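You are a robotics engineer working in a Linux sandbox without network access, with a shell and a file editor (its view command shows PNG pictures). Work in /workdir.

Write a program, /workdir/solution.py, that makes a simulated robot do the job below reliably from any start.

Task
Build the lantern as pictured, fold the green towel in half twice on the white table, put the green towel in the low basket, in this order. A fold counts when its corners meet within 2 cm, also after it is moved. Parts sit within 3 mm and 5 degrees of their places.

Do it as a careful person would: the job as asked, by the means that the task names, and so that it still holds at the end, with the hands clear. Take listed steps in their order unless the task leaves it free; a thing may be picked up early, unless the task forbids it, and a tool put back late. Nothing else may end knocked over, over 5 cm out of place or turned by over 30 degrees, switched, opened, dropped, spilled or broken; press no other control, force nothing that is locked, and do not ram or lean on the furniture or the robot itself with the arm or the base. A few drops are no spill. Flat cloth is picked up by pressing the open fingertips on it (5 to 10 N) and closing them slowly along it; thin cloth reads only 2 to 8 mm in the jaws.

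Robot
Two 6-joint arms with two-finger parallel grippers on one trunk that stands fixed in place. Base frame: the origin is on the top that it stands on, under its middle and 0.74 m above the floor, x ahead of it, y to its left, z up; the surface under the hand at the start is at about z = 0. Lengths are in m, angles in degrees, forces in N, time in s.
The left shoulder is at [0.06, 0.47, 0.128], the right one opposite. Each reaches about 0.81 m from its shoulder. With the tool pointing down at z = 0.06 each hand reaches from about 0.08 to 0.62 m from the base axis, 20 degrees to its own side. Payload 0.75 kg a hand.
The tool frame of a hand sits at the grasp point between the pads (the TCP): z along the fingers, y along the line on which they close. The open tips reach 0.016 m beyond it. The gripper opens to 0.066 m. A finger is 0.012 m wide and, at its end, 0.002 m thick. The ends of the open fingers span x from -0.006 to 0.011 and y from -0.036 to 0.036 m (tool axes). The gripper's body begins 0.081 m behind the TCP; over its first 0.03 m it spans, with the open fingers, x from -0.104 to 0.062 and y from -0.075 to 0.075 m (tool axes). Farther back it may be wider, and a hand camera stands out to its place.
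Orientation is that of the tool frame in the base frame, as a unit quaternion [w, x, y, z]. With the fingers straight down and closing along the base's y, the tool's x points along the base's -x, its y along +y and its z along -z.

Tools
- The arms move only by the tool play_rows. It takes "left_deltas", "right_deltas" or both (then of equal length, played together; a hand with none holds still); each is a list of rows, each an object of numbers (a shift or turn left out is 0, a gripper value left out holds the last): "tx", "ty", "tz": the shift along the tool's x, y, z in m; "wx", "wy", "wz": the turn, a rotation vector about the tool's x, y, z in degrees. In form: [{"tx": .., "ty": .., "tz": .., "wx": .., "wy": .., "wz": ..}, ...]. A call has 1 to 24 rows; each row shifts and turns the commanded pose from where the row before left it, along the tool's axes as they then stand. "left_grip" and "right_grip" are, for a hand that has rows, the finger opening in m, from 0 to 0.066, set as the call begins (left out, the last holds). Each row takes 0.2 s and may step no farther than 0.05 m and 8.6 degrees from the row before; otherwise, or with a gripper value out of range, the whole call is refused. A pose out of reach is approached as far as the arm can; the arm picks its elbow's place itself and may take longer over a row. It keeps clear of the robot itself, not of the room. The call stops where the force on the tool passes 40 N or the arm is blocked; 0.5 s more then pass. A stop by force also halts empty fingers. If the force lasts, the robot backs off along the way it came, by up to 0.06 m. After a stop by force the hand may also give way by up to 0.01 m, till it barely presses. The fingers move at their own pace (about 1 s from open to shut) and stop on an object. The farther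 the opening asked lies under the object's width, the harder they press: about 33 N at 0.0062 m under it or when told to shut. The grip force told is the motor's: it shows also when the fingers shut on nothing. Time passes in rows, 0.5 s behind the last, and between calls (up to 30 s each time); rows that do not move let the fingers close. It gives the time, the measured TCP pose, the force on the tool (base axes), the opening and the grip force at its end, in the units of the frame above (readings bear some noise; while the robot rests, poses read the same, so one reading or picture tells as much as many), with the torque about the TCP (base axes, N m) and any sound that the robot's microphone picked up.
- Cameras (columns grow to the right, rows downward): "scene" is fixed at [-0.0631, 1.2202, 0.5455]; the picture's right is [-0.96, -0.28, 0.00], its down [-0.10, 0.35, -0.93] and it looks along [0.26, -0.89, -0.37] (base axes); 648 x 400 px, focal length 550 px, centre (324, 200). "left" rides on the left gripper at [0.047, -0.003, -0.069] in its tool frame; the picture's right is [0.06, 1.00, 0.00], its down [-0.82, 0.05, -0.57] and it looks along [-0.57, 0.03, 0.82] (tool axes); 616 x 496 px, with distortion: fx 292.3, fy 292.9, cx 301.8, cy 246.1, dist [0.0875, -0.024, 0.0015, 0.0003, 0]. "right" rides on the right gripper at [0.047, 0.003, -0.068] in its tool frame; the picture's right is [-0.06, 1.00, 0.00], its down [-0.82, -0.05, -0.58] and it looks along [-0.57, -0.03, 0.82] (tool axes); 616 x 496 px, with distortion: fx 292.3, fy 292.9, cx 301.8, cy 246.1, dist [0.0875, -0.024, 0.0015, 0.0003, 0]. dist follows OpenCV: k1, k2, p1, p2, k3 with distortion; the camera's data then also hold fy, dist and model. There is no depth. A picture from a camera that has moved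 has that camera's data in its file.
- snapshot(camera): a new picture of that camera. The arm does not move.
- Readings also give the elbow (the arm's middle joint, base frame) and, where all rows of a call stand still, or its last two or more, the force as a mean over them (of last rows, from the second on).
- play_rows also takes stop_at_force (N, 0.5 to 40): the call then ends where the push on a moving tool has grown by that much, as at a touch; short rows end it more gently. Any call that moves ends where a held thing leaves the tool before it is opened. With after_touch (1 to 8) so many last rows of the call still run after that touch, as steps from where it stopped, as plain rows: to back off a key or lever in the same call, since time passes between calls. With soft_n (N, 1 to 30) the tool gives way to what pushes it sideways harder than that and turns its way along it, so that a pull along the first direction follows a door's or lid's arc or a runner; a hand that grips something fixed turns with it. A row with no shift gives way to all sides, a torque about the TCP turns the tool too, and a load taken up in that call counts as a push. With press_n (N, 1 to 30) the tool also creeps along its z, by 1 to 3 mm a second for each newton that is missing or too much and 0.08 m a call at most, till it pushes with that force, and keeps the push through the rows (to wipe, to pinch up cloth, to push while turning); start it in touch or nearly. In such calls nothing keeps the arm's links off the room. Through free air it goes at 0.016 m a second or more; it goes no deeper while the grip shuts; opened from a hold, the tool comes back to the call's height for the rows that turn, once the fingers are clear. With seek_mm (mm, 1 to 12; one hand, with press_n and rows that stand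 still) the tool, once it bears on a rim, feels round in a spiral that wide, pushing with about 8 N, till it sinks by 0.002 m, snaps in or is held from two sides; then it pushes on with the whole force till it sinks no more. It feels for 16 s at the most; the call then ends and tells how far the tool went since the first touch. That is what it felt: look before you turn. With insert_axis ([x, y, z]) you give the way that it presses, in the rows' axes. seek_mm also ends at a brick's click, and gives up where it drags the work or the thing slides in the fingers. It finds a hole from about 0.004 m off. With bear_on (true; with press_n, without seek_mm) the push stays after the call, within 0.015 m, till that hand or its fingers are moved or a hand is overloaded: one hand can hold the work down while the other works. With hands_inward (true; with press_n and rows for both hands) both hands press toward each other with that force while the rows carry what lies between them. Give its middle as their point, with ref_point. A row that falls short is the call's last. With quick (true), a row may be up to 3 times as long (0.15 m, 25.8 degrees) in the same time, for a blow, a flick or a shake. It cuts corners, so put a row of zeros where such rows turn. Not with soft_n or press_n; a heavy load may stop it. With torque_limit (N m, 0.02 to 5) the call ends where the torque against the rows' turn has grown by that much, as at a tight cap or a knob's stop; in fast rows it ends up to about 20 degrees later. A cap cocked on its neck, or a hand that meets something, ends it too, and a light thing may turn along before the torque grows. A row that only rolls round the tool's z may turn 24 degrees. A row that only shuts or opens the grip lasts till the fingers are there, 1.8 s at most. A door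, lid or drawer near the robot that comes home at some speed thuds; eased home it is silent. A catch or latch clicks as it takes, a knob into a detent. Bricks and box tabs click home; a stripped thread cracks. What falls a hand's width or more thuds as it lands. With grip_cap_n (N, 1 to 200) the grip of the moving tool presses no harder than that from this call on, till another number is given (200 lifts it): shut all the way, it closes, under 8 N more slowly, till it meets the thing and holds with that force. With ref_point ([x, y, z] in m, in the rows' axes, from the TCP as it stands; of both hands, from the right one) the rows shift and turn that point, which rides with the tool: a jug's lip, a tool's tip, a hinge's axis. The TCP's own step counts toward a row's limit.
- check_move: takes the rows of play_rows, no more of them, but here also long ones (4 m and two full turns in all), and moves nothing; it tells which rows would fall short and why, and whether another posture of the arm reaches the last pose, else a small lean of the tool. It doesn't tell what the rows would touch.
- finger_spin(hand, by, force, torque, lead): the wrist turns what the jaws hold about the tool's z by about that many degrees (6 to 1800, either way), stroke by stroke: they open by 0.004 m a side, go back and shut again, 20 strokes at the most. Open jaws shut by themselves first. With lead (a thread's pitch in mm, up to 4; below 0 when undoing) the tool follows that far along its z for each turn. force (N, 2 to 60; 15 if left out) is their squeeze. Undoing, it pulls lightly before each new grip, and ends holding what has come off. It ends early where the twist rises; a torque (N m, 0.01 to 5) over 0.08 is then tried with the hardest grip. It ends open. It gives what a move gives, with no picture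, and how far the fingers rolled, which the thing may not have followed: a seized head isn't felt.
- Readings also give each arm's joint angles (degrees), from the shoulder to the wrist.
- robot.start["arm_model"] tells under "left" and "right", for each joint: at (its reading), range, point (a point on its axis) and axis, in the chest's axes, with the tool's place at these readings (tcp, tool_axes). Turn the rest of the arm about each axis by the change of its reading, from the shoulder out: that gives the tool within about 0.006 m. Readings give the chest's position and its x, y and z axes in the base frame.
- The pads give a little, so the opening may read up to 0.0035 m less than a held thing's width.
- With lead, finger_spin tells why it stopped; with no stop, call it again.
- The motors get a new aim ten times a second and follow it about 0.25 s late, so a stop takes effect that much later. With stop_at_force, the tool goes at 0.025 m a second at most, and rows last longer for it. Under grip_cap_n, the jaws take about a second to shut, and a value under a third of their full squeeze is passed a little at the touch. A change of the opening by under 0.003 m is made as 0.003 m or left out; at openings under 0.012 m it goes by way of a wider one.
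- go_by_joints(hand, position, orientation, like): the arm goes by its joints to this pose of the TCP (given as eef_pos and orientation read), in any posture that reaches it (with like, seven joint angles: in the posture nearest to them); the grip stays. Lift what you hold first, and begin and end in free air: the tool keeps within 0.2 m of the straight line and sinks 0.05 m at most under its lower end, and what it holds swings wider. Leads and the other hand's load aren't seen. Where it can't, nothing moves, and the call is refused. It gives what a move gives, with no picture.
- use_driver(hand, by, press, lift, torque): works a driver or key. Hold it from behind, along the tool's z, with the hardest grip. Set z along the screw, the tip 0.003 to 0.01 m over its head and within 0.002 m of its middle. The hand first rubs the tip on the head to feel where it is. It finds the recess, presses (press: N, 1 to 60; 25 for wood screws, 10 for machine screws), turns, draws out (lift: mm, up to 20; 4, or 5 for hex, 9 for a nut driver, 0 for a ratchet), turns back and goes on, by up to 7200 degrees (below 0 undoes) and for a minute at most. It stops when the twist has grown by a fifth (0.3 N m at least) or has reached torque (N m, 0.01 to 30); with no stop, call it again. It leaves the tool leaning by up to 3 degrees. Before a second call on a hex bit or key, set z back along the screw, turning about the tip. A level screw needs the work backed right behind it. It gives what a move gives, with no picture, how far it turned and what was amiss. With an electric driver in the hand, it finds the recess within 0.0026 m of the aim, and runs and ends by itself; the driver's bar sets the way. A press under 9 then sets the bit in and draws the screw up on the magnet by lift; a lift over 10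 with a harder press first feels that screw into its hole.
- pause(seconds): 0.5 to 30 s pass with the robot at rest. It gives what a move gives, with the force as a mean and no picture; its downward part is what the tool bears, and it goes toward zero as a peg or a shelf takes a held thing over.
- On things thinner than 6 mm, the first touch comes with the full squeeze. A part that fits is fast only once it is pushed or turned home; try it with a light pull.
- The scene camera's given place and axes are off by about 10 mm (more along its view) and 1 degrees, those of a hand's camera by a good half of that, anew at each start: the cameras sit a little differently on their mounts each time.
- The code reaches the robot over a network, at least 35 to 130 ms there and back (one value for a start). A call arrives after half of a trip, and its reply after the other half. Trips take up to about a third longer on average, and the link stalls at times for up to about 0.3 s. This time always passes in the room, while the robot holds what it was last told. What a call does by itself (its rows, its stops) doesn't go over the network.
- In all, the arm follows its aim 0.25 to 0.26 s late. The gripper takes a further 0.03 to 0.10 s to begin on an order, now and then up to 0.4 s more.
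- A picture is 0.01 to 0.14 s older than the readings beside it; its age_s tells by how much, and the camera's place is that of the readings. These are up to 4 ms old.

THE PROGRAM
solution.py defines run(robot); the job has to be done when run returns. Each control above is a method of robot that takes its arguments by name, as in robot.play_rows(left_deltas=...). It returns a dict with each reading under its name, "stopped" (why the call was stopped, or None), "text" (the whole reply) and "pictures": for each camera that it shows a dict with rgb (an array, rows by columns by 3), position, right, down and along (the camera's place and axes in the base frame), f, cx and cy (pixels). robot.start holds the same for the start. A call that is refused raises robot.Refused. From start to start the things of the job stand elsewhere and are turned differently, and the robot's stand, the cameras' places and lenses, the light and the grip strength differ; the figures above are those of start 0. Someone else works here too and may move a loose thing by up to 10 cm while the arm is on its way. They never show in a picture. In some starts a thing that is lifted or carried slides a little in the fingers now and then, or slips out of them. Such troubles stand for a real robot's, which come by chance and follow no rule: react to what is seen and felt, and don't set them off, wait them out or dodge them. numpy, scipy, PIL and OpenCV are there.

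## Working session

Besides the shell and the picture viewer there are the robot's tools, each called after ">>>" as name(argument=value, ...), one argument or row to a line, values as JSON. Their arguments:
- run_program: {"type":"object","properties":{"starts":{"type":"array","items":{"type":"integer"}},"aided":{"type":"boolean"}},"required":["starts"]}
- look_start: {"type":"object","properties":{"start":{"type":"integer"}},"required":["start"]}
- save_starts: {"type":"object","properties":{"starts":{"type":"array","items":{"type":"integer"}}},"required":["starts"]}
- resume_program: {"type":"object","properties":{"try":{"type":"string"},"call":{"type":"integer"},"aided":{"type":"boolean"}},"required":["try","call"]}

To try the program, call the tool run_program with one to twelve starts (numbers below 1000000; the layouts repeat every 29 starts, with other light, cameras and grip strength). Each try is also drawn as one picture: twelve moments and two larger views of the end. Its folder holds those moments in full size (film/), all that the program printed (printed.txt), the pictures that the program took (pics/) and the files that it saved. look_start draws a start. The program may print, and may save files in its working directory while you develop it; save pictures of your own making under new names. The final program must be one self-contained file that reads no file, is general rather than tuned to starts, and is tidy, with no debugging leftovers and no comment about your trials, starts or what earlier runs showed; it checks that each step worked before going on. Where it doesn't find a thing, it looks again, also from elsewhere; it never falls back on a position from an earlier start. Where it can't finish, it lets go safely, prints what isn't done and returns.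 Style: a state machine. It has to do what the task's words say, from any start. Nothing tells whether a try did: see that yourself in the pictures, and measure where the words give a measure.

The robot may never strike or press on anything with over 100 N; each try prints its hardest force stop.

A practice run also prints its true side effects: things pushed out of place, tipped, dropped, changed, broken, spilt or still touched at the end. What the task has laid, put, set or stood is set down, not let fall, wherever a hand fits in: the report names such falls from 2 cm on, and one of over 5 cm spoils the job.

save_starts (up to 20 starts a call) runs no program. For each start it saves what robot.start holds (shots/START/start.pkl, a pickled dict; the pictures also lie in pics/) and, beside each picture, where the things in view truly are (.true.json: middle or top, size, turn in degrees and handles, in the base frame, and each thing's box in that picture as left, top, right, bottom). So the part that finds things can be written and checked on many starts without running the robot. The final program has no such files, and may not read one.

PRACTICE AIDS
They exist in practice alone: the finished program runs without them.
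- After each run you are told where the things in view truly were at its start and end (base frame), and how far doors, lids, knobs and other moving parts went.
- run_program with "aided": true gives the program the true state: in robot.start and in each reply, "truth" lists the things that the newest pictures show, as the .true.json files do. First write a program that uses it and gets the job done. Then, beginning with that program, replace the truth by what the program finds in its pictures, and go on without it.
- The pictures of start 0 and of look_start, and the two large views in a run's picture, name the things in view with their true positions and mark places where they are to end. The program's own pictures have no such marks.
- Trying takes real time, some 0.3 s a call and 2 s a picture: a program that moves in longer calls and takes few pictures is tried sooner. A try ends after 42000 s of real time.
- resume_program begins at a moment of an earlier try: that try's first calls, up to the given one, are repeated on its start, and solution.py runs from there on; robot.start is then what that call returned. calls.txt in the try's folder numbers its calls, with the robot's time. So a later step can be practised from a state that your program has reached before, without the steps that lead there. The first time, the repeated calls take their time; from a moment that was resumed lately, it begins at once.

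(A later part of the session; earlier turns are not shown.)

```bash
cd /workdir && cat src/10_geometry.py src/20_camera.py src/30_arm.py
```

```text
"""Builds the candle lantern, folds the green towel twice and lays it in the low basket.

Both arms read their own place a few degrees wrong, so each one first calibrates itself
from what its hand camera sees. A state machine (class Job) then does the steps in order
and checks each of them by eye or by touch before it goes on.
"""
import cv2
import numpy as np
from scipy.optimize import least_squares
from scipy.spatial.transform import Rotation

MM = 0.001
UP = np.array([0.0, 0.0, 1.0])


class Trouble(Exception):
    """A step has not worked; the state machine decides what follows."""


# ---------------------------------------------------------------- geometry

def unit(v):
    return v / np.maximum(np.linalg.norm(v, axis=-1, keepdims=True), 1e-12)


def length(v):
    return float(np.linalg.norm(v))


def at_height(xy, z):
    return np.array([xy[0], xy[1], z])


def heading(v):
    return float(np.degrees(np.arctan2(v[1], v[0])))


def direction(degrees):
    return np.array([np.cos(np.radians(degrees)), np.sin(np.radians(degrees)), 0.0])


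def wrapped(degrees):
    return (degrees + 180) % 360 - 180


def about_y(degrees):
    c, s = np.cos(np.radians(degrees)), np.sin(np.radians(degrees))
    return np.array([[c, 0, s], [0, 1, 0], [-s, 0, c]])


def about_z(degrees):
    c, s = np.cos(np.radians(degrees)), np.sin(np.radians(degrees))
    return np.array([[c, -s, 0], [s, c, 0], [0, 0, 1]])


def turned(vector):
    """Rotation matrix of a rotation vector in degrees."""
    return cv2.Rodrigues(np.radians(np.asarray(vector, float)))[0]


def turn_of(R):
    """Rotation vector in degrees of a rotation matrix."""
    return np.degrees(Rotation.from_matrix(R).as_rotvec())


def hand_axes(yaw, lean=0.0):
    """Fingers down, the camera looking toward `yaw`, the tips leaning that way by `lean`."""
    return about_z(yaw) @ about_y(180 - lean)


class Pose:
    def __init__(self, p=(0, 0, 0), R=None):
        self.p = np.array(p, float)
        self.R = np.eye(3) if R is None else R

    @staticmethod
    def of(vector):
        """From a shift in mm and a rotation vector in degrees."""
        return Pose(np.asarray(vector[:3]) * MM, turned(vector[3:]))

    def __mul__(self, other):
        return Pose(self.p + self.R @ other.p, self.R @ other.R)

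    def inverse(self):
        return Pose(-self.p @ self.R, self.R.T)

    def outward(self, points):
        return points @ self.R.T + self.p

    def inward(self, points):
        return (points - self.p) @ self.R

    def shifted(self, shift):
        return Pose(self.p + shift, self.R)

    def toward(self, other, share):
        return Pose(self.p + (other.p - self.p) * share, self.R @ turned(turn_of(self.R.T @ other.R) * share))

    def tilt(self):
        return float(np.degrees(np.arccos(np.clip(self.R[2, 2], -1, 1))))


# ---------------------------------------------------------------- pictures

def sample(image, pixels):
    pixels = np.asarray(pixels, np.float32)
    if pixels.ndim == 2:
        return sample(image, pixels[:, None])[:, 0]
    return cv2.remap(image, pixels[..., 0], pixels[..., 1], cv2.INTER_LINEAR, borderMode=cv2.BORDER_REPLICATE)


def blurred(image, sigma):
    return cv2.GaussianBlur(image, (0, 0), sigma)


def disc(radius):
    return cv2.getStructuringElement(cv2.MORPH_ELLIPSE, (2 * radius + 1, 2 * radius + 1))


def find_steps(image, pixels, normals, mix, reach):
    """The clearest rise of a mix of colours along each normal: its place, and its slope against the darker side."""
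    steps = np.arange(-reach - 2.5, reach + 2.51, 0.5)
    profile = (sample(image, pixels[:, None] + normals[:, None] * steps[:, None]) * mix[..., None, :]).sum(2)
    rise = profile[:, 5:-3] - profile[:, 3:-5]
    before, peak, after = rise[:, :-2], rise[:, 1:-1], rise[:, 2:]
    darker = np.minimum(np.abs(profile[:, :-10]), np.abs(profile[:, 10:]))
    contrast = peak / (darker + 0.02) * ((peak >= before) & (peak >= after))
    offset = steps[5:-5] + 0.25 * (before - after) / np.minimum(before - 2 * peak + after, -1e-9)
    best = np.arange(len(pixels)), contrast.argmax(1)
    return pixels + normals * np.clip(offset[best], -reach, reach)[:, None], contrast[best]


# Outline of a finger as its camera sees it (mm, tool frame, y from the pad outward):
# the far edge, the end and the near edge.
FINGER_EDGES = np.array([[[-20.56, 4.87, -33.32], [-1.90, -0.36, 16.0]],
                         [[-1.48, -0.14, 16.0], [6.24, -0.10, 16.0]],
                         [[7.20, 4.14, 13.89], [16.44, 20.54, -28.34]]])


def finger_points(points, side, opening):
    return (np.asarray(points) * MM + [0, opening / 2, 0]) * [1, side, 1]


class View:
    """A picture of a hand camera, with the readings that tell where it was taken from."""

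    def __init__(self, picture, arm):
        self.arm, self.joints, self.opening = arm, arm.joints, arm.opening
        self.focal = np.array([picture["f"], picture["fy"]])
        self.centre = np.array([picture["cx"], picture["cy"]]) - 0.5
        self.lens = np.array(picture["dist"], float)
        self.light = blurred((picture["rgb"].astype(np.float32) / 255) ** 2.2, 0.7)
        self.height, self.width = self.light.shape[:2]
        bright = self.light[self.light[..., 1] >= np.percentile(self.light[..., 1], 85)]
        self.light /= np.median(bright, axis=0)
        coolness = np.clip(blurred((self.light[..., 2] + 0.03) / (self.light[..., 0] + 0.03), 0.7), 0.6, 1.05) ** 3
        self.channels = np.dstack([self.light, coolness])
        self.place()

    def place(self):
        """Takes the camera's pose and the fingers' outline from the arm's present calibration."""
        self.tool = self.arm.true_pose(self.joints)
        self.camera = self.tool * self.arm.mount
        far, end, near = FINGER_EDGES
        outline = np.array([far[0] + (far[0] - far[1]) * 0.6, far[1], near[0] + [-1, -4.5, 3], near[1],
                            near[1] + [4, 15, -6], near[1] + [4, 70, -6], [-20, 70, -50]])
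        outline = np.vstack([np.linspace(a, b, 8) for a, b in zip(outline, np.roll(outline, -1, 0))])
        fingers = np.zeros((self.height, self.width), np.uint8)
        for side in (1, -1):
            points = self.arm.mount.inward(finger_points(outline, side, self.opening))
            cv2.fillPoly(fingers, [np.int32(self.pixels(points))], 1)
        self.clear = 1 - cv2.dilate(fingers, disc(5)).astype(np.float32)
        self.clear[:3] = self.clear[-3:] = self.clear[:, :3] = self.clear[:, -3:] = 0

    def pixels(self, points):
        """Pixels of points in the camera's frame."""
        depth = np.maximum(points[..., 2], 1e-3)
        x, y = np.clip(points[..., 0] / depth, -4, 4), np.clip(points[..., 1] / depth, -4, 4)
        k1, k2, p1, p2, k3 = self.lens
        r2 = np.minimum(x * x + y * y, 2.2)
        gain = 1 + r2 * (k1 + r2 * (k2 + r2 * k3))
        bent = [x * gain + 2 * p1 * x * y + p2 * (r2 + 2 * x * x), y * gain + p1 * (r2 + 2 * y * y) + 2 * p2 * x * y]
        return np.stack(bent, -1) * self.focal + self.centre

    def project(self, points):
        return self.pixels(self.camera.inward(points))

    def shows(self, pixels):
        return sample(self.clear, pixels) > 0.99

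    def from_above(self, chart, z=0.0):
        """The picture laid on the level z as a chart, and where that is valid."""
        pixels = self.project(chart.points(z))
        return sample(self.light, pixels), self.shows(pixels)


class Chart:
    """A grid on the table; rows run along x, columns along y."""

    def __init__(self, low, high, step):
        self.low, self.step = np.array(low[:2], float), step
        self.shape = tuple(np.ceil((np.array(high[:2]) - self.low) / step).astype(int))

    def points(self, z=0.0):
        xy = self.place(np.moveaxis(np.indices(self.shape), 0, -1))
        return np.dstack([xy, np.full(self.shape, z)])

    def place(self, cells):
        return self.low + np.asarray(cells) * self.step

    def cell(self, points):
        return (np.asarray(points)[..., :2] - self.low) / self.step

    def lookup(self, image, points):
        return sample(image.astype(np.float32), self.cell(points)[..., ::-1])


def find_mount(views, nominal):
    """Where the camera sits on the hand, from the outline of the open fingers."""
    view = views[0]
    image = np.mean([v.light for v in views], axis=0)

    def outline(start):
        shares = [np.linspace(start, 0.94, 24), np.linspace(0.25, 0.75, 6), np.linspace(0.06, 1 - start, 24)]
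        points = np.vstack([a + (b - a) * s[:, None] for (a, b), s in zip(FINGER_EDGES, shares)])
        ahead = points + np.vstack([np.tile(unit(b - a), (len(s), 1)) for (a, b), s in zip(FINGER_EDGES, shares)])
        both = [np.vstack([finger_points(p, side, view.opening) for side in (1, -1)]) for p in (points, ahead)]
        return both[0], both[1], np.repeat([1, -1], len(points))[:, None]

    def mount(error):
        return Pose(nominal.p + error[:3] * MM, turned(error[3:]) @ nominal.R)

    def drawn(error, points, ahead, sides):
        pixels = view.pixels(mount(error).inward(points))
        along = unit(view.pixels(mount(error).inward(ahead)) - pixels)
        return pixels, along[:, ::-1] * [1, -1] * sides

    shifts = np.mgrid[-22:23:2, -16:17:2, -22:23:2].reshape(3, -1).T
    tips = outline(0.45)
    normals = drawn(np.zeros(6), *tips)[1]
    pixels = view.pixels(nominal.inward(tips[0][None] - shifts[:, None] * MM))
    bright = blurred(np.clip(image[..., 1] / 0.25, 0, 1), 2.5)
    score = (sample(bright, pixels + 5 * normals) - sample(bright, pixels - 5 * normals)).mean(1)
    error = np.r_[shifts[score.argmax()], 0.0, 0.0, 0.0]
    for start, reach in ((0.45, 9), (0.25, 6), (0.06, 4), (0.06, 2)):
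        edges = outline(start)
        pixels, normals = drawn(error, *edges)
        found, contrast = find_steps(image, pixels, normals, np.full(3, 1 / 3), reach)
        good = (contrast > 0.4) & (found > 3).all(1) & (found < [view.width - 4, view.height - 4]).all(1)

        def misfit(e):
            gaps = ((drawn(e, *edges)[0] - found) * normals).sum(1)
            return np.r_[gaps[good] / 0.6, e[:3] / 8, e[3:] / 0.7]

        fit = least_squares(misfit, error, loss="cauchy")
        error = fit.x
    if (np.abs(fit.fun[:-6]) < 1).sum() < 55:
        raise Trouble("the fingers do not stand out in the pictures")
    return mount(error)


# ---------------------------------------------------------------- arms

UPPER_ARM, FOREARM, HAND = np.array([0.05955, 0.0, 0.3]), 0.3, 0.1998
JOINT_LIMITS = np.array([[-172, -100, 22, -100, 12, -170], [172, 67, 174, 100, 122, 170]])
FRICTION = np.array([0.17, 0.17, 0.4, 0.2, 0.22, 0.15])    # how far each joint trails its command, degrees
SHOULDER_FRICTION, SHOULDER_SAG = 1.1, 2.45                # more of it, and sag, for each metre of reach
STILL = dict.fromkeys(("tx", "ty", "tz", "wx", "wy", "wz"), 0.0)
OPEN = 0.066
TIPS = np.array([0.0025, 0.0, 0.016])                      # between the fingertips, tool frame


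def tips_at(point, R):
    return Pose(point - R @ TIPS, R)


class Arm:
    """One arm: its kinematics, its calibration and its moves. Poses are true poses unless named otherwise."""

    def __init__(self, rig, side):
        self.rig, self.side = rig, side
        start = rig.robot.start
        self.shoulder = np.add(start["arm_model"][side]["point"][1], start["chest position"])
        self.errors = np.zeros(12)         # joint offsets; shift and turn of the hand on the wrist (mm, degrees)
        self.read(start)
        picture = start["pictures"][side]
        axes = Rotation.from_matrix(np.c_[picture["right"], picture["down"], picture["along"]]).as_matrix()
        self.mount = self.read_pose.inverse() * Pose(picture["position"], axes)
        self.restart()

    def read(self, reply):
        w, x, y, z = reply[self.side + "_orientation"]
        self.read_pose = Pose(reply[self.side + "_eef_pos"], Rotation.from_quat([x, y, z, w]).as_matrix())
        self.joints = self.solve(self.read_pose, stretch=True)
        self.opening = reply[self.side + "_gripper_width"]
        self.force = np.array(reply[self.side + "_ft_force"])

    def chain(self, joints):
        upper = about_z(joints[0]) @ about_y(joints[1])
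        fore = upper @ about_y(joints[2])
        R = fore @ about_z(joints[3]) @ about_y(joints[4]) @ about_z(joints[5])
        return Pose(self.shoulder + upper @ UPPER_ARM + fore[:, 2] * FOREARM + R[:, 2] * HAND, R)

    def solve(self, pose, stretch=False):
        """Joint angles, elbow up, for a pose as the arm reads it; None beyond its reach."""
        wrist = pose.p - pose.R[:, 2] * HAND - self.shoulder
        upper, skew = length(UPPER_ARM), np.arctan2(UPPER_ARM[0], UPPER_ARM[2])
        cosine = (wrist @ wrist - upper ** 2 - FOREARM ** 2) / (2 * upper * FOREARM)
        if abs(cosine) > 1 and not stretch:
            return None
        bend = np.arccos(np.clip(cosine, -1, 1))
        lift = (np.arctan2(length(wrist[:2]), wrist[2]) - skew
                - np.arctan2(FOREARM * np.sin(bend), upper + FOREARM * np.cos(bend)))
        waist, lift, elbow = heading(wrist), np.degrees(lift), np.degrees(bend + skew)
        M = (about_z(waist) @ about_y(lift + elbow)).T @ pose.R
        return np.array([waist, lift, elbow, heading(M[:, 2]), np.degrees(np.arccos(np.clip(M[2, 2], -1, 1))),
                         heading([-M[2, 0], M[2, 1]])])

    def true_pose(self, joints, errors=None):
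        errors = self.errors if errors is None else errors
        return self.chain(joints + errors[:6]) * Pose.of(errors[6:])

    def joints_for(self, pose, margin=0.0):
        """The readings at which the hand truly has this pose; None where it cannot."""
        joints = self.solve(pose * Pose.of(self.errors[6:]).inverse())
        if joints is None:
            return None
        joints = joints - self.errors[:6]
        return joints if (JOINT_LIMITS[0] + margin < joints).all() and (joints < JOINT_LIMITS[1] - margin).all() else None

    def reaches(self, *poses):
        return all(self.joints_for(pose) is not None for pose in poses)

    @property
    def pose(self):
        return self.true_pose(self.joints)

    @property
    def tips(self):
        return self.pose.outward(TIPS)

    @property
    def target(self):
        return self.true_pose(self.aim)

    def bearing(self, point):
        return heading(np.asarray(point)[:2] - self.shoulder[:2])

    def needs(self, pose):
        joints = self.joints_for(pose)
        if joints is None:
            raise Trouble(f"the {self.side} hand cannot reach {pose.p.round(3)}")
        return joints

    def swing(self, pose, pace=1.0, start=None):
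        """Joint angles, row by row, of an arc about the shoulder to this pose."""
        start, goal = self.aim if start is None else start, self.needs(pose)
        first, last = (self.chain(np.r_[0, q[1:]]).p - self.shoulder for q in (start, goal))
        travel = length(last - first) + np.radians(abs(goal[0] - start[0])) * max(first[0], last[0])
        turn = np.abs(goal - start)
        spin = abs(goal[0] - start[0] - goal[5] + start[5]) + turn[3] + abs((goal - start)[[1, 2, 4]].sum())
        count = int(max(travel / 0.04, spin / 7.5, turn.max() / 12) / pace) + 1
        path = []
        for share in np.linspace(0, 1, count + 1)[1:-1]:
            joints = start + (goal - start) * share
            place = self.shoulder + about_z(joints[0]) @ (first + (last - first) * share)
            path.append(self.solve(Pose(place, self.chain(joints).R), stretch=True))
        return path + [goal]

    def line(self, *poses, step=0.02, start=None):
        """Joint angles, row by row, of straight lines through these poses."""
        start, path = start or self.target, []
        for pose in poses:
            count = int(max(length(pose.p - start.p) / step, length(turn_of(start.R.T @ pose.R)) / 7.5)) + 1
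            path += [self.needs(start.toward(pose, (i + 1) / count)) for i in range(count)]
            start = pose
        return path

    def rows_to(self, joints):
        """Rows to these joint angles; the command leads each joint by its friction."""
        reach = length((self.chain(joints).p - self.shoulder)[:2])
        friction = FRICTION + np.eye(6)[1] * SHOULDER_FRICTION * reach
        self.lead = np.clip(self.lead + 8 * (joints - self.aim), -friction, friction)
        self.aim = joints
        start, goal = self.command, self.chain(joints + self.lead - np.eye(6)[1] * SHOULDER_SAG * (reach - 0.24))
        whole = start.inverse() * goal
        count = int(max(length(whole.p) / 0.049, length(turn_of(whole.R)) / 8.5)) + 1
        rows = []
        for i in range(count):
            pose = start.toward(goal, (i + 1) / count)
            step = self.command.inverse() * pose
            shift, turn = step.p.round(4), turn_of(step.R).round(2)       # as finely as the robot takes them
            rows.append(dict(zip(STILL, map(float, np.r_[shift, turn]))))
            self.command = self.command * Pose(shift, turned(turn))
        return rows

    def restart(self):
        """After a stop the robot's command starts afresh from where the hand is."""
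        self.command, self.aim, self.lead, self.trust = self.read_pose, self.joints, np.zeros(6), 1.0

    def follow_press(self):
        """A call with a set push moves the command along the fingers, to somewhat beyond the touch."""
        along = self.read_pose.R[:, 2]
        self.command = self.command.shifted(along * ((self.read_pose.p - self.chain(self.aim).p) @ along + 0.01))
        self.aim, self.trust = self.joints, 1.0

    def learn(self):
        """A hand that has come to rest off its aim in free air tells where the command really is."""
        aim = self.chain(self.aim)
        self.command = aim.toward(self.read_pose, self.trust) * aim.inverse() * self.command
        self.trust = max(0.5, self.trust * 0.7)

    def play(self, path, grip=None, **options):
        return self.rig.play({self: path}, {self: grip}, **options)

    def go(self, pose, grip=None, pace=1.0):
        return self.play(self.swing(pose, pace), grip)

    def move(self, *poses, step=0.02, **options):
        return self.play(self.line(*poses, step=step), **options)

    def hold_still(self, rows, grip=None, **options):
        return self.play([None] * rows, grip, free=False, **options)

    def above(self, pose, height):
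        """The pose with the fingertips raised to this height, drawn in where the reach ends."""
        lifted = pose.shifted(UP * max(0.0, height - pose.outward(TIPS)[2]))
        for inward in np.arange(0, 0.2, 0.01) if lifted.p[2] > pose.p[2] else []:
            drawn_in = lifted.shifted(-direction(self.bearing(pose.p)) * inward)
            if self.reaches(drawn_in) and self.needs(drawn_in)[2] > 32:
                return drawn_in
        return pose

    def rise(self, height):
        """Rows that bring the fingertips up to this height."""
        start = self.target
        top = self.above(start, height)
        return self.line(top, step=0.03) if top.p[2] > start.p[2] + 0.005 else []

    def travel(self, pose, height, grip=None):
        """Goes to a pose with the fingertips at least this high on the way."""
        above = self.above(pose, height)
        path = self.rise(height)
        path += self.swing(above, start=path[-1] if path else None)
        if above.p[2] > pose.p[2]:
            path += self.line(pose, step=0.025, start=above)
        return self.play(path, grip)

    def ease_down(self, pose, drop):
        """Rows that come straight down onto a pose; each joint ends from the same side every time."""
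        top, start = pose.shifted(UP * drop), self.target
        path = self.line(start.shifted(UP * max(0.0, top.p[2] - start.p[2])), top, step=0.008)
        side = np.where(self.needs(pose) - path[-1] < -0.02, -1, 1)
        return path + [path[-1] - side * [0.3, 0, 0, 0.5, 0, 0], path[-1], path[-1]] + self.line(pose, step=0.002, start=top)

    def look(self):
        return View(self.rig.robot.snapshot(camera=self.side)["pictures"][self.side], self)

    def viewpoint(self, place, spot, twist=0.0):
        """The hand at `place` with `spot` in the part of the picture that the fingers leave free."""
        sight = spot - place - UP * 0.06
        lean = np.degrees(np.arctan2(length(sight[:2]) + 0.04, -sight[2])) - 24
        return Pose(place, turned(unit(sight) * twist) @ hand_axes(heading(sight), lean))


class Rig:
    """Both arms and the calls that move them."""

    def __init__(self, robot):
        self.robot = robot
        self.left, self.right = Arm(self, "left"), Arm(self, "right")

    def play(self, paths, grips, free=True, **options):
        """Plays paths of joint angles together; None is a row that stands still."""
        todo = {arm: list(path) for arm, path in paths.items()}
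        while any(todo.values()):
            rows = {arm: [] for arm in todo}
            while any(todo.values()) and max(map(len, rows.values())) < 21:
                for arm, path in todo.items():
                    joints = path.pop(0) if path else None
                    rows[arm] += [STILL] if joints is None else arm.rows_to(joints)
                for some in rows.values():
                    some += [STILL] * (max(map(len, rows.values())) - len(some))
            call = {arm.side + "_deltas": some for arm, some in rows.items()}
            call.update({arm.side + "_grip": float(np.clip(grip, 0, OPEN)) for arm, grip in grips.items() if grip is not None})
            reply = self.robot.play_rows(**call, **options)
            self.left.read(reply)
            self.right.read(reply)
            cut_short = reply["stopped"] or any("out of reach" in key for key in reply)
            for arm in todo:
                if cut_short:
                    arm.restart()
                elif "press_n" in options:
                    arm.follow_press()
                elif free and not any(todo.values()):
                    arm.learn()
            if reply["stopped"] and "stop_at_force" not in options:
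                raise Trouble(reply["stopped"].split(";")[0])
            if cut_short:
                break
        return reply
```

```bash
cd /workdir && cat src/40_parts.py src/90_job.py dev/note.py dev/hooks.py
```

```text
# ---------------------------------------------------------------- finding the lantern's parts

class Shape:
    """A part as a solid of revolution. Walls and rims are (radius, height) in mm; a negative radius faces inward."""

    def __init__(self, name, colour, outer, rims, inner=((0, 0),), glossy=False):
        self.name, self.colour, self.rims, self.glossy = name, np.array(colour), np.array(rims) * MM, glossy
        outer, inner = np.array(outer) * MM, np.array(inner) * MM
        self.radius, self.height = outer.max(0)
        self.levels = np.unique(np.r_[np.arange(0, self.height, MM), outer[:, 1], inner[:, 1]])
        self.outer, self.inner = (np.interp(self.levels, wall[:, 1], wall[:, 0]) for wall in (outer, inner))

    def met_at(self, eye, points):
        """How far along the way from the eye to each point the solid is first met; infinite where it is not."""
        rays = points - eye
        share = (self.levels - eye[2]) / rays[:, 2:]
        radius = np.hypot(eye[0] + rays[:, :1] * share, eye[1] + rays[:, 1:2] * share)
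        return np.where((self.inner <= radius) & (radius <= self.outer) & (share > 0), share, np.inf).min(1)

    def silhouette(self, eye):
        """Points on the outline as seen from the eye, with the directions along it and away from the solid."""
        spokes = np.array([direction(angle) for angle in range(0, 360, 4)])
        points = [spokes * abs(radius) + UP * height for radius, height in self.rims]
        away = [spokes * np.sign(radius) for radius, _ in self.rims]
        along = [np.cross(UP, spokes)] * len(self.rims)
        if self.height > 2 * self.radius and length(eye[:2]) > self.radius:
            heights = np.arange(0.003, self.height - 0.002, 0.0025)[:, None]
            for side in (1, -1):
                spoke = direction(heading(eye) + side * np.degrees(np.arccos(self.radius / length(eye[:2]))))
                points.append(spoke * self.radius + UP * heights)
                away.append(spoke + 0 * heights)
                along.append(UP + 0 * heights)
        points, along, away = map(np.vstack, (points, along, away))
        free = np.isinf(self.met_at(eye, points + away * 0.0002))
        keep = free | (self is TEALIGHT)           # its wax also stands out against its own metal side
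        return points[keep], along[keep], away[keep], free[keep]


# Colours are red, green, blue and coolness; the last tells wax and bright brass from the white table.
TABLE_COLOUR, BROWN = np.array([0.85, 0.85, 0.85, 1.0]), (0.08, 0.04, 0.02, 0.3)
FOOT = Shape("foot", BROWN, [(44, 0), (44, 5.5), (30, 14), (30, 17), (37, 21), (37, 24), (27.6, 24.1), (27.6, 30)],
             [(44, 0), (44, 5.5), (37, 24), (27.6, 30)], [(0, 24), (23.2, 24.1)])
CUP = Shape("cup", (1.0, 0.55, 0.4, 0.22), [(22.5, 0), (22.5, 14)], [(22.5, 0), (22.5, 14)], [(0, 4), (19.7, 4.1)],
            glossy=True)
TEALIGHT = Shape("tealight", (1.0, 0.95, 0.85, 0.6), [(18.4, 0), (18.4, 16.6)], [(18.4, 16.6)])
GLASS = Shape("glass", (0.32, 0.12, 0.06, 0.3), [(31, 0), (31, 70)], [(31, 0), (31, 70)], glossy=True)
BAND = Shape("band", BROWN, [(35, 0), (35, 16)], [(35, 0), (35, 16), (-31.7, 0), (-31.7, 16)], [(31.7, 0)])
CROWN = Shape("crown", BROWN, [(27.3, 0), (27.3, 5.9), (32, 6), (32, 16.6), (21.5, 25)],
              [(27.3, 0), (32, 6), (32, 16.6), (21.5, 25)], [(13, 0)])
PARTS = (FOOT, CUP, TEALIGHT, GLASS, BAND, CROWN)


class Outline:
    """The edges that a part should show in a view, and the colour in which each stands out from what is behind it."""

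    def __init__(self, view, shape, pose, others, close=False):
        points, along, away, free = shape.silhouette(pose.inward(view.camera.p))
        behind, nearest = np.tile(TABLE_COLOUR, (len(points), 1)), np.full(len(points), np.inf)
        for other, place in others.items():
            met = other.met_at(place.inward(view.camera.p), place.inward(pose.outward(points + away * MM)))
            behind[met < nearest], nearest = other.colour, np.minimum(met, nearest)
        step = (behind - shape.colour) / (np.minimum(behind, shape.colour) + 0.06) * (free | np.isinf(nearest))[:, None]
        pixels, ahead, beside = (view.project(pose.outward(points + 0.0001 * shift)) for shift in (0, along, away))
        normals = unit(ahead - pixels)[:, ::-1] * [1, -1]
        normals *= np.sign(((beside - pixels) * normals).sum(1, keepdims=True))
        if close and shape is TEALIGHT:            # brightness gives a finer edge, but may rise or fall there
            outside, inside = (sample(view.light, pixels + side * 2.5 * normals)[:, 1] for side in (1, -1))
            clear = np.abs(outside - inside) > 0.12 * inside
            step[clear] = np.outer(np.sign(outside - inside), [0, 0.6, 0, 0])[clear]
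        strongest = np.eye(4)[np.abs(step).argmax(1)]
        keep = (nearest > 1) & (np.abs(step).max(1) > 0.3)
        self.whole = len(points)
        self.points, self.pixels, self.normals = points[keep], pixels[keep], normals[keep]
        self.mix, self.strength = (strongest * np.sign(step))[keep], np.abs(step).max(1)[keep]


class Sighting:
    """A part's outline fitted to a picture."""

    def __init__(self, view, shape, pose, match, extent):
        self.view, self.shape, self.pose = view, shape, pose
        self.match = match                 # share of the visible outline that lies on edges
        self.extent = extent               # share of the whole outline that does
        self.in_camera = view.camera.inverse() * pose


def best_shift(view, shape, guess, others, shifts, pitch):
    """The guess moved by that one of the shifts at which the outline matches the picture best."""
    outline = Outline(view, shape, guess, others)
    every = slice(None, None, len(outline.points) // 45 + 1)
    normals, mix = outline.normals[every], outline.mix[every]
    pixels = view.project(guess.outward(outline.points[every]) + shifts[:, None])
    reach = max(2.5, 0.8 * pitch * view.focal[0] / length(guess.p - view.camera.p))
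    outside, inside = ((sample(view.channels, pixels + side * reach * normals) * mix).sum(2) for side in (1, -1))
    step = np.log((np.abs(outside) + 0.04) / (np.abs(inside) + 0.04)) * mix.sum(1) / np.log1p(outline.strength[every])
    shown = view.shows(pixels)
    return guess.shifted(shifts[((np.clip(step, -0.7, 0.7) * shown).sum(1) / (shown.sum(1) + 6)).argmax()])


def search_near(view, shape, guess, others, slack):
    ray = guess.p - view.camera.p
    pixel = length(ray) / view.focal[0]
    across = unit(np.cross(ray, view.camera.R[:, 1]))
    aside = np.linspace(-slack, slack, min(2 * int(slack / pixel / 2.5) + 3, 41))
    deeper = np.linspace(-1.5 * slack, 1.5 * slack, 2 * int(slack / pixel * shape.radius / length(ray) / 2) + 3)
    grid = np.stack(np.meshgrid(aside, aside, deeper), -1).reshape(-1, 3)
    shifts = grid @ np.array([across, np.cross(across, unit(ray)), unit(ray)])
    return best_shift(view, shape, guess, others, shifts, aside[1] - aside[0])


def sight(view, shape, guess, others=None, slack=0.0, lean=0.3, least=0.6):
    """Fits a part near a guessed pose that may be off by `slack` and tilted by `lean`; None if it is not there."""
    others = others or {}
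    middle = view.camera.inward(guess.p)
    if middle[2] < 0.5 * length(middle) or len(Outline(view, shape, guess, others).points) < 14:
        return None
    start = pose = search_near(view, shape, guess, others, slack) if slack else guess
    prior, change = np.array([1 / 6, 1 / 6, 1 / 6, 1 / lean, 1 / lean]), np.zeros(5)

    def placed(change):
        return start * Pose.of(np.r_[change, 0])

    for reach in (6, 4, 2, 2):
        outline = Outline(view, shape, pose, others, close=reach == 2)
        if len(outline.points) < 14:
            return None
        found, contrast = find_steps(view.channels, outline.pixels, outline.normals, outline.mix, reach)
        found -= outline.normals * outline.mix[:, 3:]          # a colour spreads by about a pixel
        shown = view.shows(outline.pixels) & view.shows(found)
        good = shown & (contrast > (0.008 if shape.glossy else 0.04) * outline.strength)

        def gaps(change):
            return ((view.project(placed(change).outward(outline.points)) - found) * outline.normals).sum(1)

        misfit = gaps(change)
        slopes = np.stack([(gaps(change + 0.01 * axis) - misfit) / 0.01 for axis in np.eye(5)], 1)
        step = np.zeros(5)
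        for scale in (reach, reach / 2, reach / 3, reach / 4):
            weights = good / (1 + ((misfit + slopes @ step) / scale) ** 2)
            step = -np.linalg.solve(slopes.T * weights @ slopes + np.diag(prior ** 2),
                                    slopes.T @ (weights * misfit) + prior ** 2 * change)
        change = change + step
        pose = placed(change)
    hits = (good & (np.abs(gaps(change)) < 0.6 + 0.0003 * view.focal[0] / middle[2])).sum()
    if hits < 14 or hits < least * shown.sum():
        return None
    return Sighting(view, shape, pose, hits / shown.sum(), hits / outline.whole)


def is_warm(light):
    return light[..., 0] > 1.6 * light[..., 2] + 0.004


def colour_fits(sighting):
    """Whether the picture has the part's colour where the fitted part is, and not where it is open."""
    view, shape, pose = sighting.view, sighting.shape, sighting.pose
    points = np.array([direction(angle) * share * shape.radius + UP * shape.height * 0.8
                       for share in np.linspace(0.1, 0.95, 12) for angle in range(0, 360, 20)])
    pixels = view.project(pose.outward(points))
    shown = view.shows(pixels)
    solid = np.isfinite(shape.met_at(pose.inward(view.camera.p), points))[shown]
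    light = sample(view.light, pixels)[shown]
    if solid.sum() < 12:
        return False
    red, green, blue = np.median(light[solid], axis=0)
    if shape is TEALIGHT:
        return red > 0.2 and 0.55 * red < blue < red and np.std(light[:, 1]) < 0.3 * green
    if shape is GLASS:                     # much of it may only mirror the room
        return np.mean((light[:, 0] > 0.13) & (light[:, 0] > 2.5 * light[:, 1])) > 0.2
    if np.mean(is_warm(light) == solid) < 0.8:
        return False
    if shape is CUP:
        return green > 0.035 and green > 5 * blue and red < 2.7 * green
    return red < 0.17


def spot_parts(view, shapes, slack):
    """Sightings of these parts, standing anywhere on the table in the view."""
    chart = Chart(view.camera.p - 0.6, view.camera.p + 0.6, 0.003)
    image, valid = view.from_above(chart, 0.015)
    red, blue = image[..., 0], image[..., 2]
    warm = cv2.morphologyEx(np.uint8(is_warm(image) & valid), cv2.MORPH_CLOSE, disc(2))
    bright = blurred(red, 1.5)
    waxy = (blurred(blue, 1.0) < 0.88 * blurred(red, 1.0)) & (blue > 0.65 * red) & (blue > 0.25)
    pale = np.uint8((waxy | (bright > 1.08 * cv2.morphologyEx(bright, cv2.MORPH_OPEN, disc(11)) + 0.03) & (blue > 0.4)) & valid)
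    sightings = []
    for mask, kinds in ((warm, set(shapes) - {TEALIGHT}), (cv2.erode(pale, disc(3)), set(shapes) & {TEALIGHT})):
        for contour in cv2.findContours(mask, cv2.RETR_EXTERNAL, cv2.CHAIN_APPROX_NONE)[0]:
            (column, row), radius = cv2.minEnclosingCircle(contour)
            ray = at_height(chart.place([row, column]), 0.015) - view.camera.p
            found = []
            for shape in kinds:
                if (0.2 if shape is TEALIGHT else 0.6) < radius * chart.step / shape.radius < (3.2 if shape is GLASS else 1.8):
                    middle = view.camera.p + ray * (shape.height / 2 - view.camera.p[2]) / ray[2]
                    found.append(sight(view, shape, Pose(at_height(middle, 0)), slack=0.015 + 0.2 * slack, least=0.72))
            found = [s for s in found if s and s.extent > 0.45 and abs(s.pose.p[2]) < slack and colour_fits(s)]
            if found:
                sightings.append(max(found, key=lambda s: s.match + 0.2 * s.extent))
    return sightings


def agreed(sightings, within):
    """Of the sightings of each part, those that agree best on where it stands."""
    kept = []
    for shape in PARTS:
        own = [s for s in sightings if s.shape is shape]
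        groups = [[s for s in own if length(s.pose.p - middle.pose.p) < within] for middle in own]
        kept += max(groups, key=lambda group: sum(s.match * s.extent for s in group), default=[])
    return kept


def calibrate(arms, sightings, known):
    """Fits the arms' errors so that all sightings of a part meet on the table; gives the parts' places."""
    shapes = [shape for shape in PARTS if shape not in known and any(s.shape is shape for s in sightings)]
    views = list({id(s.view): s.view for s in sightings}.values())
    spread = np.tile([3, 3, 3, 3, 3, 3, 2, 2, 2, 0.3, 0.3, 0.3], len(arms))
    middles = np.array([s.in_camera.outward(UP * s.shape.height / 2) for s in sightings])
    ranges = np.linalg.norm(middles, axis=1)
    radii = np.array([s.shape.radius * s.view.focal[0] for s in sightings]) / ranges
    weights = np.array([min(1.0, s.extent + 0.1) ** 2 for s in sightings])[:, None]

    def unpack(values):
        errors = dict(zip(arms, values[:len(spread)].reshape(-1, 12)))
        places = values[len(spread):-1].reshape(-1, 2) * MM
        return errors, {**known, **{shape: at_height(xy, 0) for shape, xy in zip(shapes, places)}}

    def misfit(values):
        errors, places = unpack(values)
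        cameras = {id(v): v.arm.true_pose(v.joints, errors[v.arm]) * v.arm.mount for v in views}
        expected = np.array([cameras[id(s.view)].inward(places[s.shape] + UP * s.shape.height / 2) for s in sightings])
        aside = (unit(expected) - unit(middles)) / 0.003
        size = (np.log(np.linalg.norm(expected, axis=1) / ranges) * radii - values[-1]) / 0.4
        return np.r_[(np.c_[aside, size] * weights).ravel(), values[:len(spread)] / spread, values[-1] / 0.3]

    start = [np.median([s.pose.p[:2] for s in sightings if s.shape is shape], axis=0) / MM for shape in shapes]
    values = np.concatenate([arm.errors for arm in arms] + start + [[0.0]])
    for loss, scale in (("soft_l1", 3.0), ("cauchy", 2.0)):
        fit = least_squares(misfit, values, loss=loss, f_scale=scale, max_nfev=25)
        values = fit.x
    errors, places = unpack(values)
    for arm in arms:
        arm.errors = errors[arm]
    return places


def is_green(light):
    return (light[..., 1] > 1.22 * light[..., 0]) & (light[..., 1] > 1.08 * light[..., 2]) & (light[..., 1] > 0.04)


class Ground:
    """A map of the table round the parts: where it is bare, and where other things stand."""

    def __init__(self, views, parts, shoulder):
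        self.chart = chart = Chart((-0.1, -0.2), (0.8, 0.85), 0.005)
        points = chart.points()
        seen, bare, green = np.zeros((3, *chart.shape))
        for view in views:
            covered = np.zeros((view.height, view.width), np.uint8)
            for shape, place in parts.items():
                hull = [place + direction(angle) * (shape.radius + 0.012) + UP * height
                        for angle in range(0, 360, 20) for height in (0, shape.height)]
                if view.camera.inward(place)[2] > 0.1:
                    cv2.fillConvexPoly(covered, cv2.convexHull(np.int32(view.project(np.array(hull)))), 1)
            pixels = view.project(points)
            light = sample(view.light, pixels)
            valid = view.shows(pixels) & (sample(covered, pixels) == 0) & (np.linalg.norm(points - view.camera.p, axis=2) < 0.62)
            seen += valid
            bare += valid & (light.min(2) > 0.3) & (light.min(2) > 0.75 * light.max(2))
            green += valid & is_green(light)
        towel = cv2.morphologyEx(np.uint8(green > 0.5 * seen), cv2.MORPH_OPEN, disc(2))
        self.towel_side = points[towel > 0, 1].max(initial=chart.low[1])
        taken = (bare + green < 0.7 * seen) & (cv2.dilate(towel, disc(3)) == 0)
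        base = np.linalg.norm(points[..., :2] - shoulder[:2], axis=2) < 0.14
        taken = cv2.morphologyEx(np.uint8(taken & ~base), cv2.MORPH_OPEN, np.ones((2, 2)))
        self.room = (cv2.distanceTransform(1 - taken, cv2.DIST_L2, 5) - cv2.distanceTransform(taken, cv2.DIST_L2, 5)) * chart.step
        self.bare_room = cv2.distanceTransform(np.uint8((seen > 0) & (taken == 0) & ~base), cv2.DIST_L2, 5) * chart.step


# ---------------------------------------------------------------- the job

class Job:
    """The state machine. Each state does one step and names the next; trouble leads to its fallback state."""

    FALLBACK = {"survey": "survey", "place_foot": "put_back", "pick_part": "put_back", "fit_part": "put_back",
                "check_part": "put_back", "put_back": "put_back"}
    PATIENCE = 10                          # setbacks allowed for one part or one fold

    def __init__(self, robot):
        self.rig = Rig(robot)
        self.lantern = Lantern(self.rig)
        self.state, self.setbacks = "survey", 0
        self.parts = list(PARTS)           # still to be put in place
        self.carried = False               # whether the part in turn has been over the lantern

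    def step(self):
        try:
            self.state = getattr(self, self.state)()
        except (Trouble, self.rig.robot.Refused) as trouble:
            print(f"{self.state}: {trouble}")
            self.setbacks += 4 if self.state == "survey" else 1
            self.state = self.FALLBACK[self.state] if self.setbacks <= self.PATIENCE else None

    def park(self, arm, bearing, reach=0.24):
        arm.travel(Pose(at_height(arm.shoulder + direction(bearing) * reach, 0.24), hand_axes(bearing)), 0.2, OPEN)

    def survey(self):
        self.park(self.rig.right, 40)
        self.lantern.survey()
        self.park(self.rig.left, 0)
        self.lantern.calibrate_other_arm(self.rig.right)
        self.park(self.rig.right, 40)
        return "place_foot"

    def next_part(self):
        self.parts.pop(0)
        self.setbacks, self.carried = 0, False
        return "pick_part" if self.parts else None

    def place_foot(self):
        site = self.lantern.site()
        if length((site - self.lantern.places[FOOT])[:2]) > 0.01:
            self.lantern.pick(FOOT)
            self.lantern.set_down(FOOT, site)
            if not self.lantern.find_foot(self.rig.left.look(), 0.006):
                raise Trouble("the foot does not stand where it was set down")
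        return self.next_part()

    def pick_part(self):
        self.lantern.pick(self.parts[0])
        return "fit_part"

    def fit_part(self):
        self.carried = True
        self.lantern.fit(self.parts[0])
        return "check_part"

    def check_part(self):
        self.carried = False
        if not self.lantern.is_seated(self.parts[0]):
            raise Trouble(f"the {self.parts[0].name} does not sit in its place")
        self.lantern.accept(self.parts[0])
        return self.next_part()

    def put_back(self):
        fallen = self.carried and not self.lantern.is_holding()
        self.lantern.put_back(self.parts[0])
        self.carried = fallen
        if self.lantern.foot_lost:
            self.lantern.look_for(FOOT)
        if self.parts[0] is FOOT:
            return "place_foot"
        return "check_part" if fallen else "pick_part"


def run(robot):
    job = Job(robot)
    while job.state:
        job.step()

import time, pickle, os
np.set_printoptions(precision=1,suppress=True,linewidth=200)
START=int(os.getcwd().split('start')[-1]) if 'start' in os.getcwd() else -1
LOG=[]
def note(*a):
    print(*['[%.2f %.2f]'%(x.match,x.extent) if isinstance(x,Sighting) else '%.1f'%x if isinstance(x,float) else x for x in a],file=open('notes.txt','a'))
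_look=Arm.look
def look(self):
    r=self.rig.robot.snapshot(camera=self.side); p=r['pictures'][self.side]
    LOG.append(dict(side=self.side,pic=p,joints=self.joints,opening=self.opening,errors=self.errors.copy(),mount=(self.mount.p,self.mount.R),truth=r.get('truth')))
    pickle.dump(LOG[-1],open('v%03d.pkl'%(len(LOG)-1),'wb')); note('#',len(LOG)-1)
    return View(p,self)
Arm.look=look

import io
class Counted:
    def __init__(s,r,n): s.r=r; s.n=n; s.start=r.start; s.Refused=r.Refused
    def __getattr__(s,k):
        f=getattr(s.r,k)
        def g(**kw):
            s.n+=1; out=f(**kw)
            if out.get('stopped'): note('STOPPED',s.n,out['stopped'])
            return out
        return g
class Pick(pickle.Pickler):
    def persistent_id(s,o):
        if isinstance(o,Counted): return ('robot',)
        if isinstance(o,Shape): return ('shape',o.name)
        if isinstance(o,View): return ('none',)
        if isinstance(o,type) and globals().get(o.__name__) is o: return ('class',o.__name__)
class Unpick(pickle.Unpickler):
    def persistent_load(s,p):
        return {'robot':lambda:s.robot,'shape':lambda:globals()[p[1].upper()],'none':lambda:None,'class':lambda:globals()[p[1]]}[p[0]]()
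RESUME=None; UNTIL=None; PATCH=lambda job:None
def run(robot):
    if RESUME:
        import glob
        u=Unpick(open(glob.glob('/workdir/runs/%s*/ck%03d.pkl'%RESUME)[0],'rb')); u.robot=robot=Counted(robot,RESUME[1]); job=u.load()
    else:
        robot=Counted(robot,0); job=Job(robot)
    PATCH(job); t0=time.time()
    while job.state and job.state!=UNTIL:
        Pick(open('ck%03d.pkl'%robot.n,'wb')).dump(job); note('==',job.state,'call',robot.n,'real',int(time.time()-t0))
        job.step()
    Pick(open('ck%03d.pkl'%robot.n,'wb')).dump(job); note('== end',job.state,'call',robot.n,'real',int(time.time()-t0))
```

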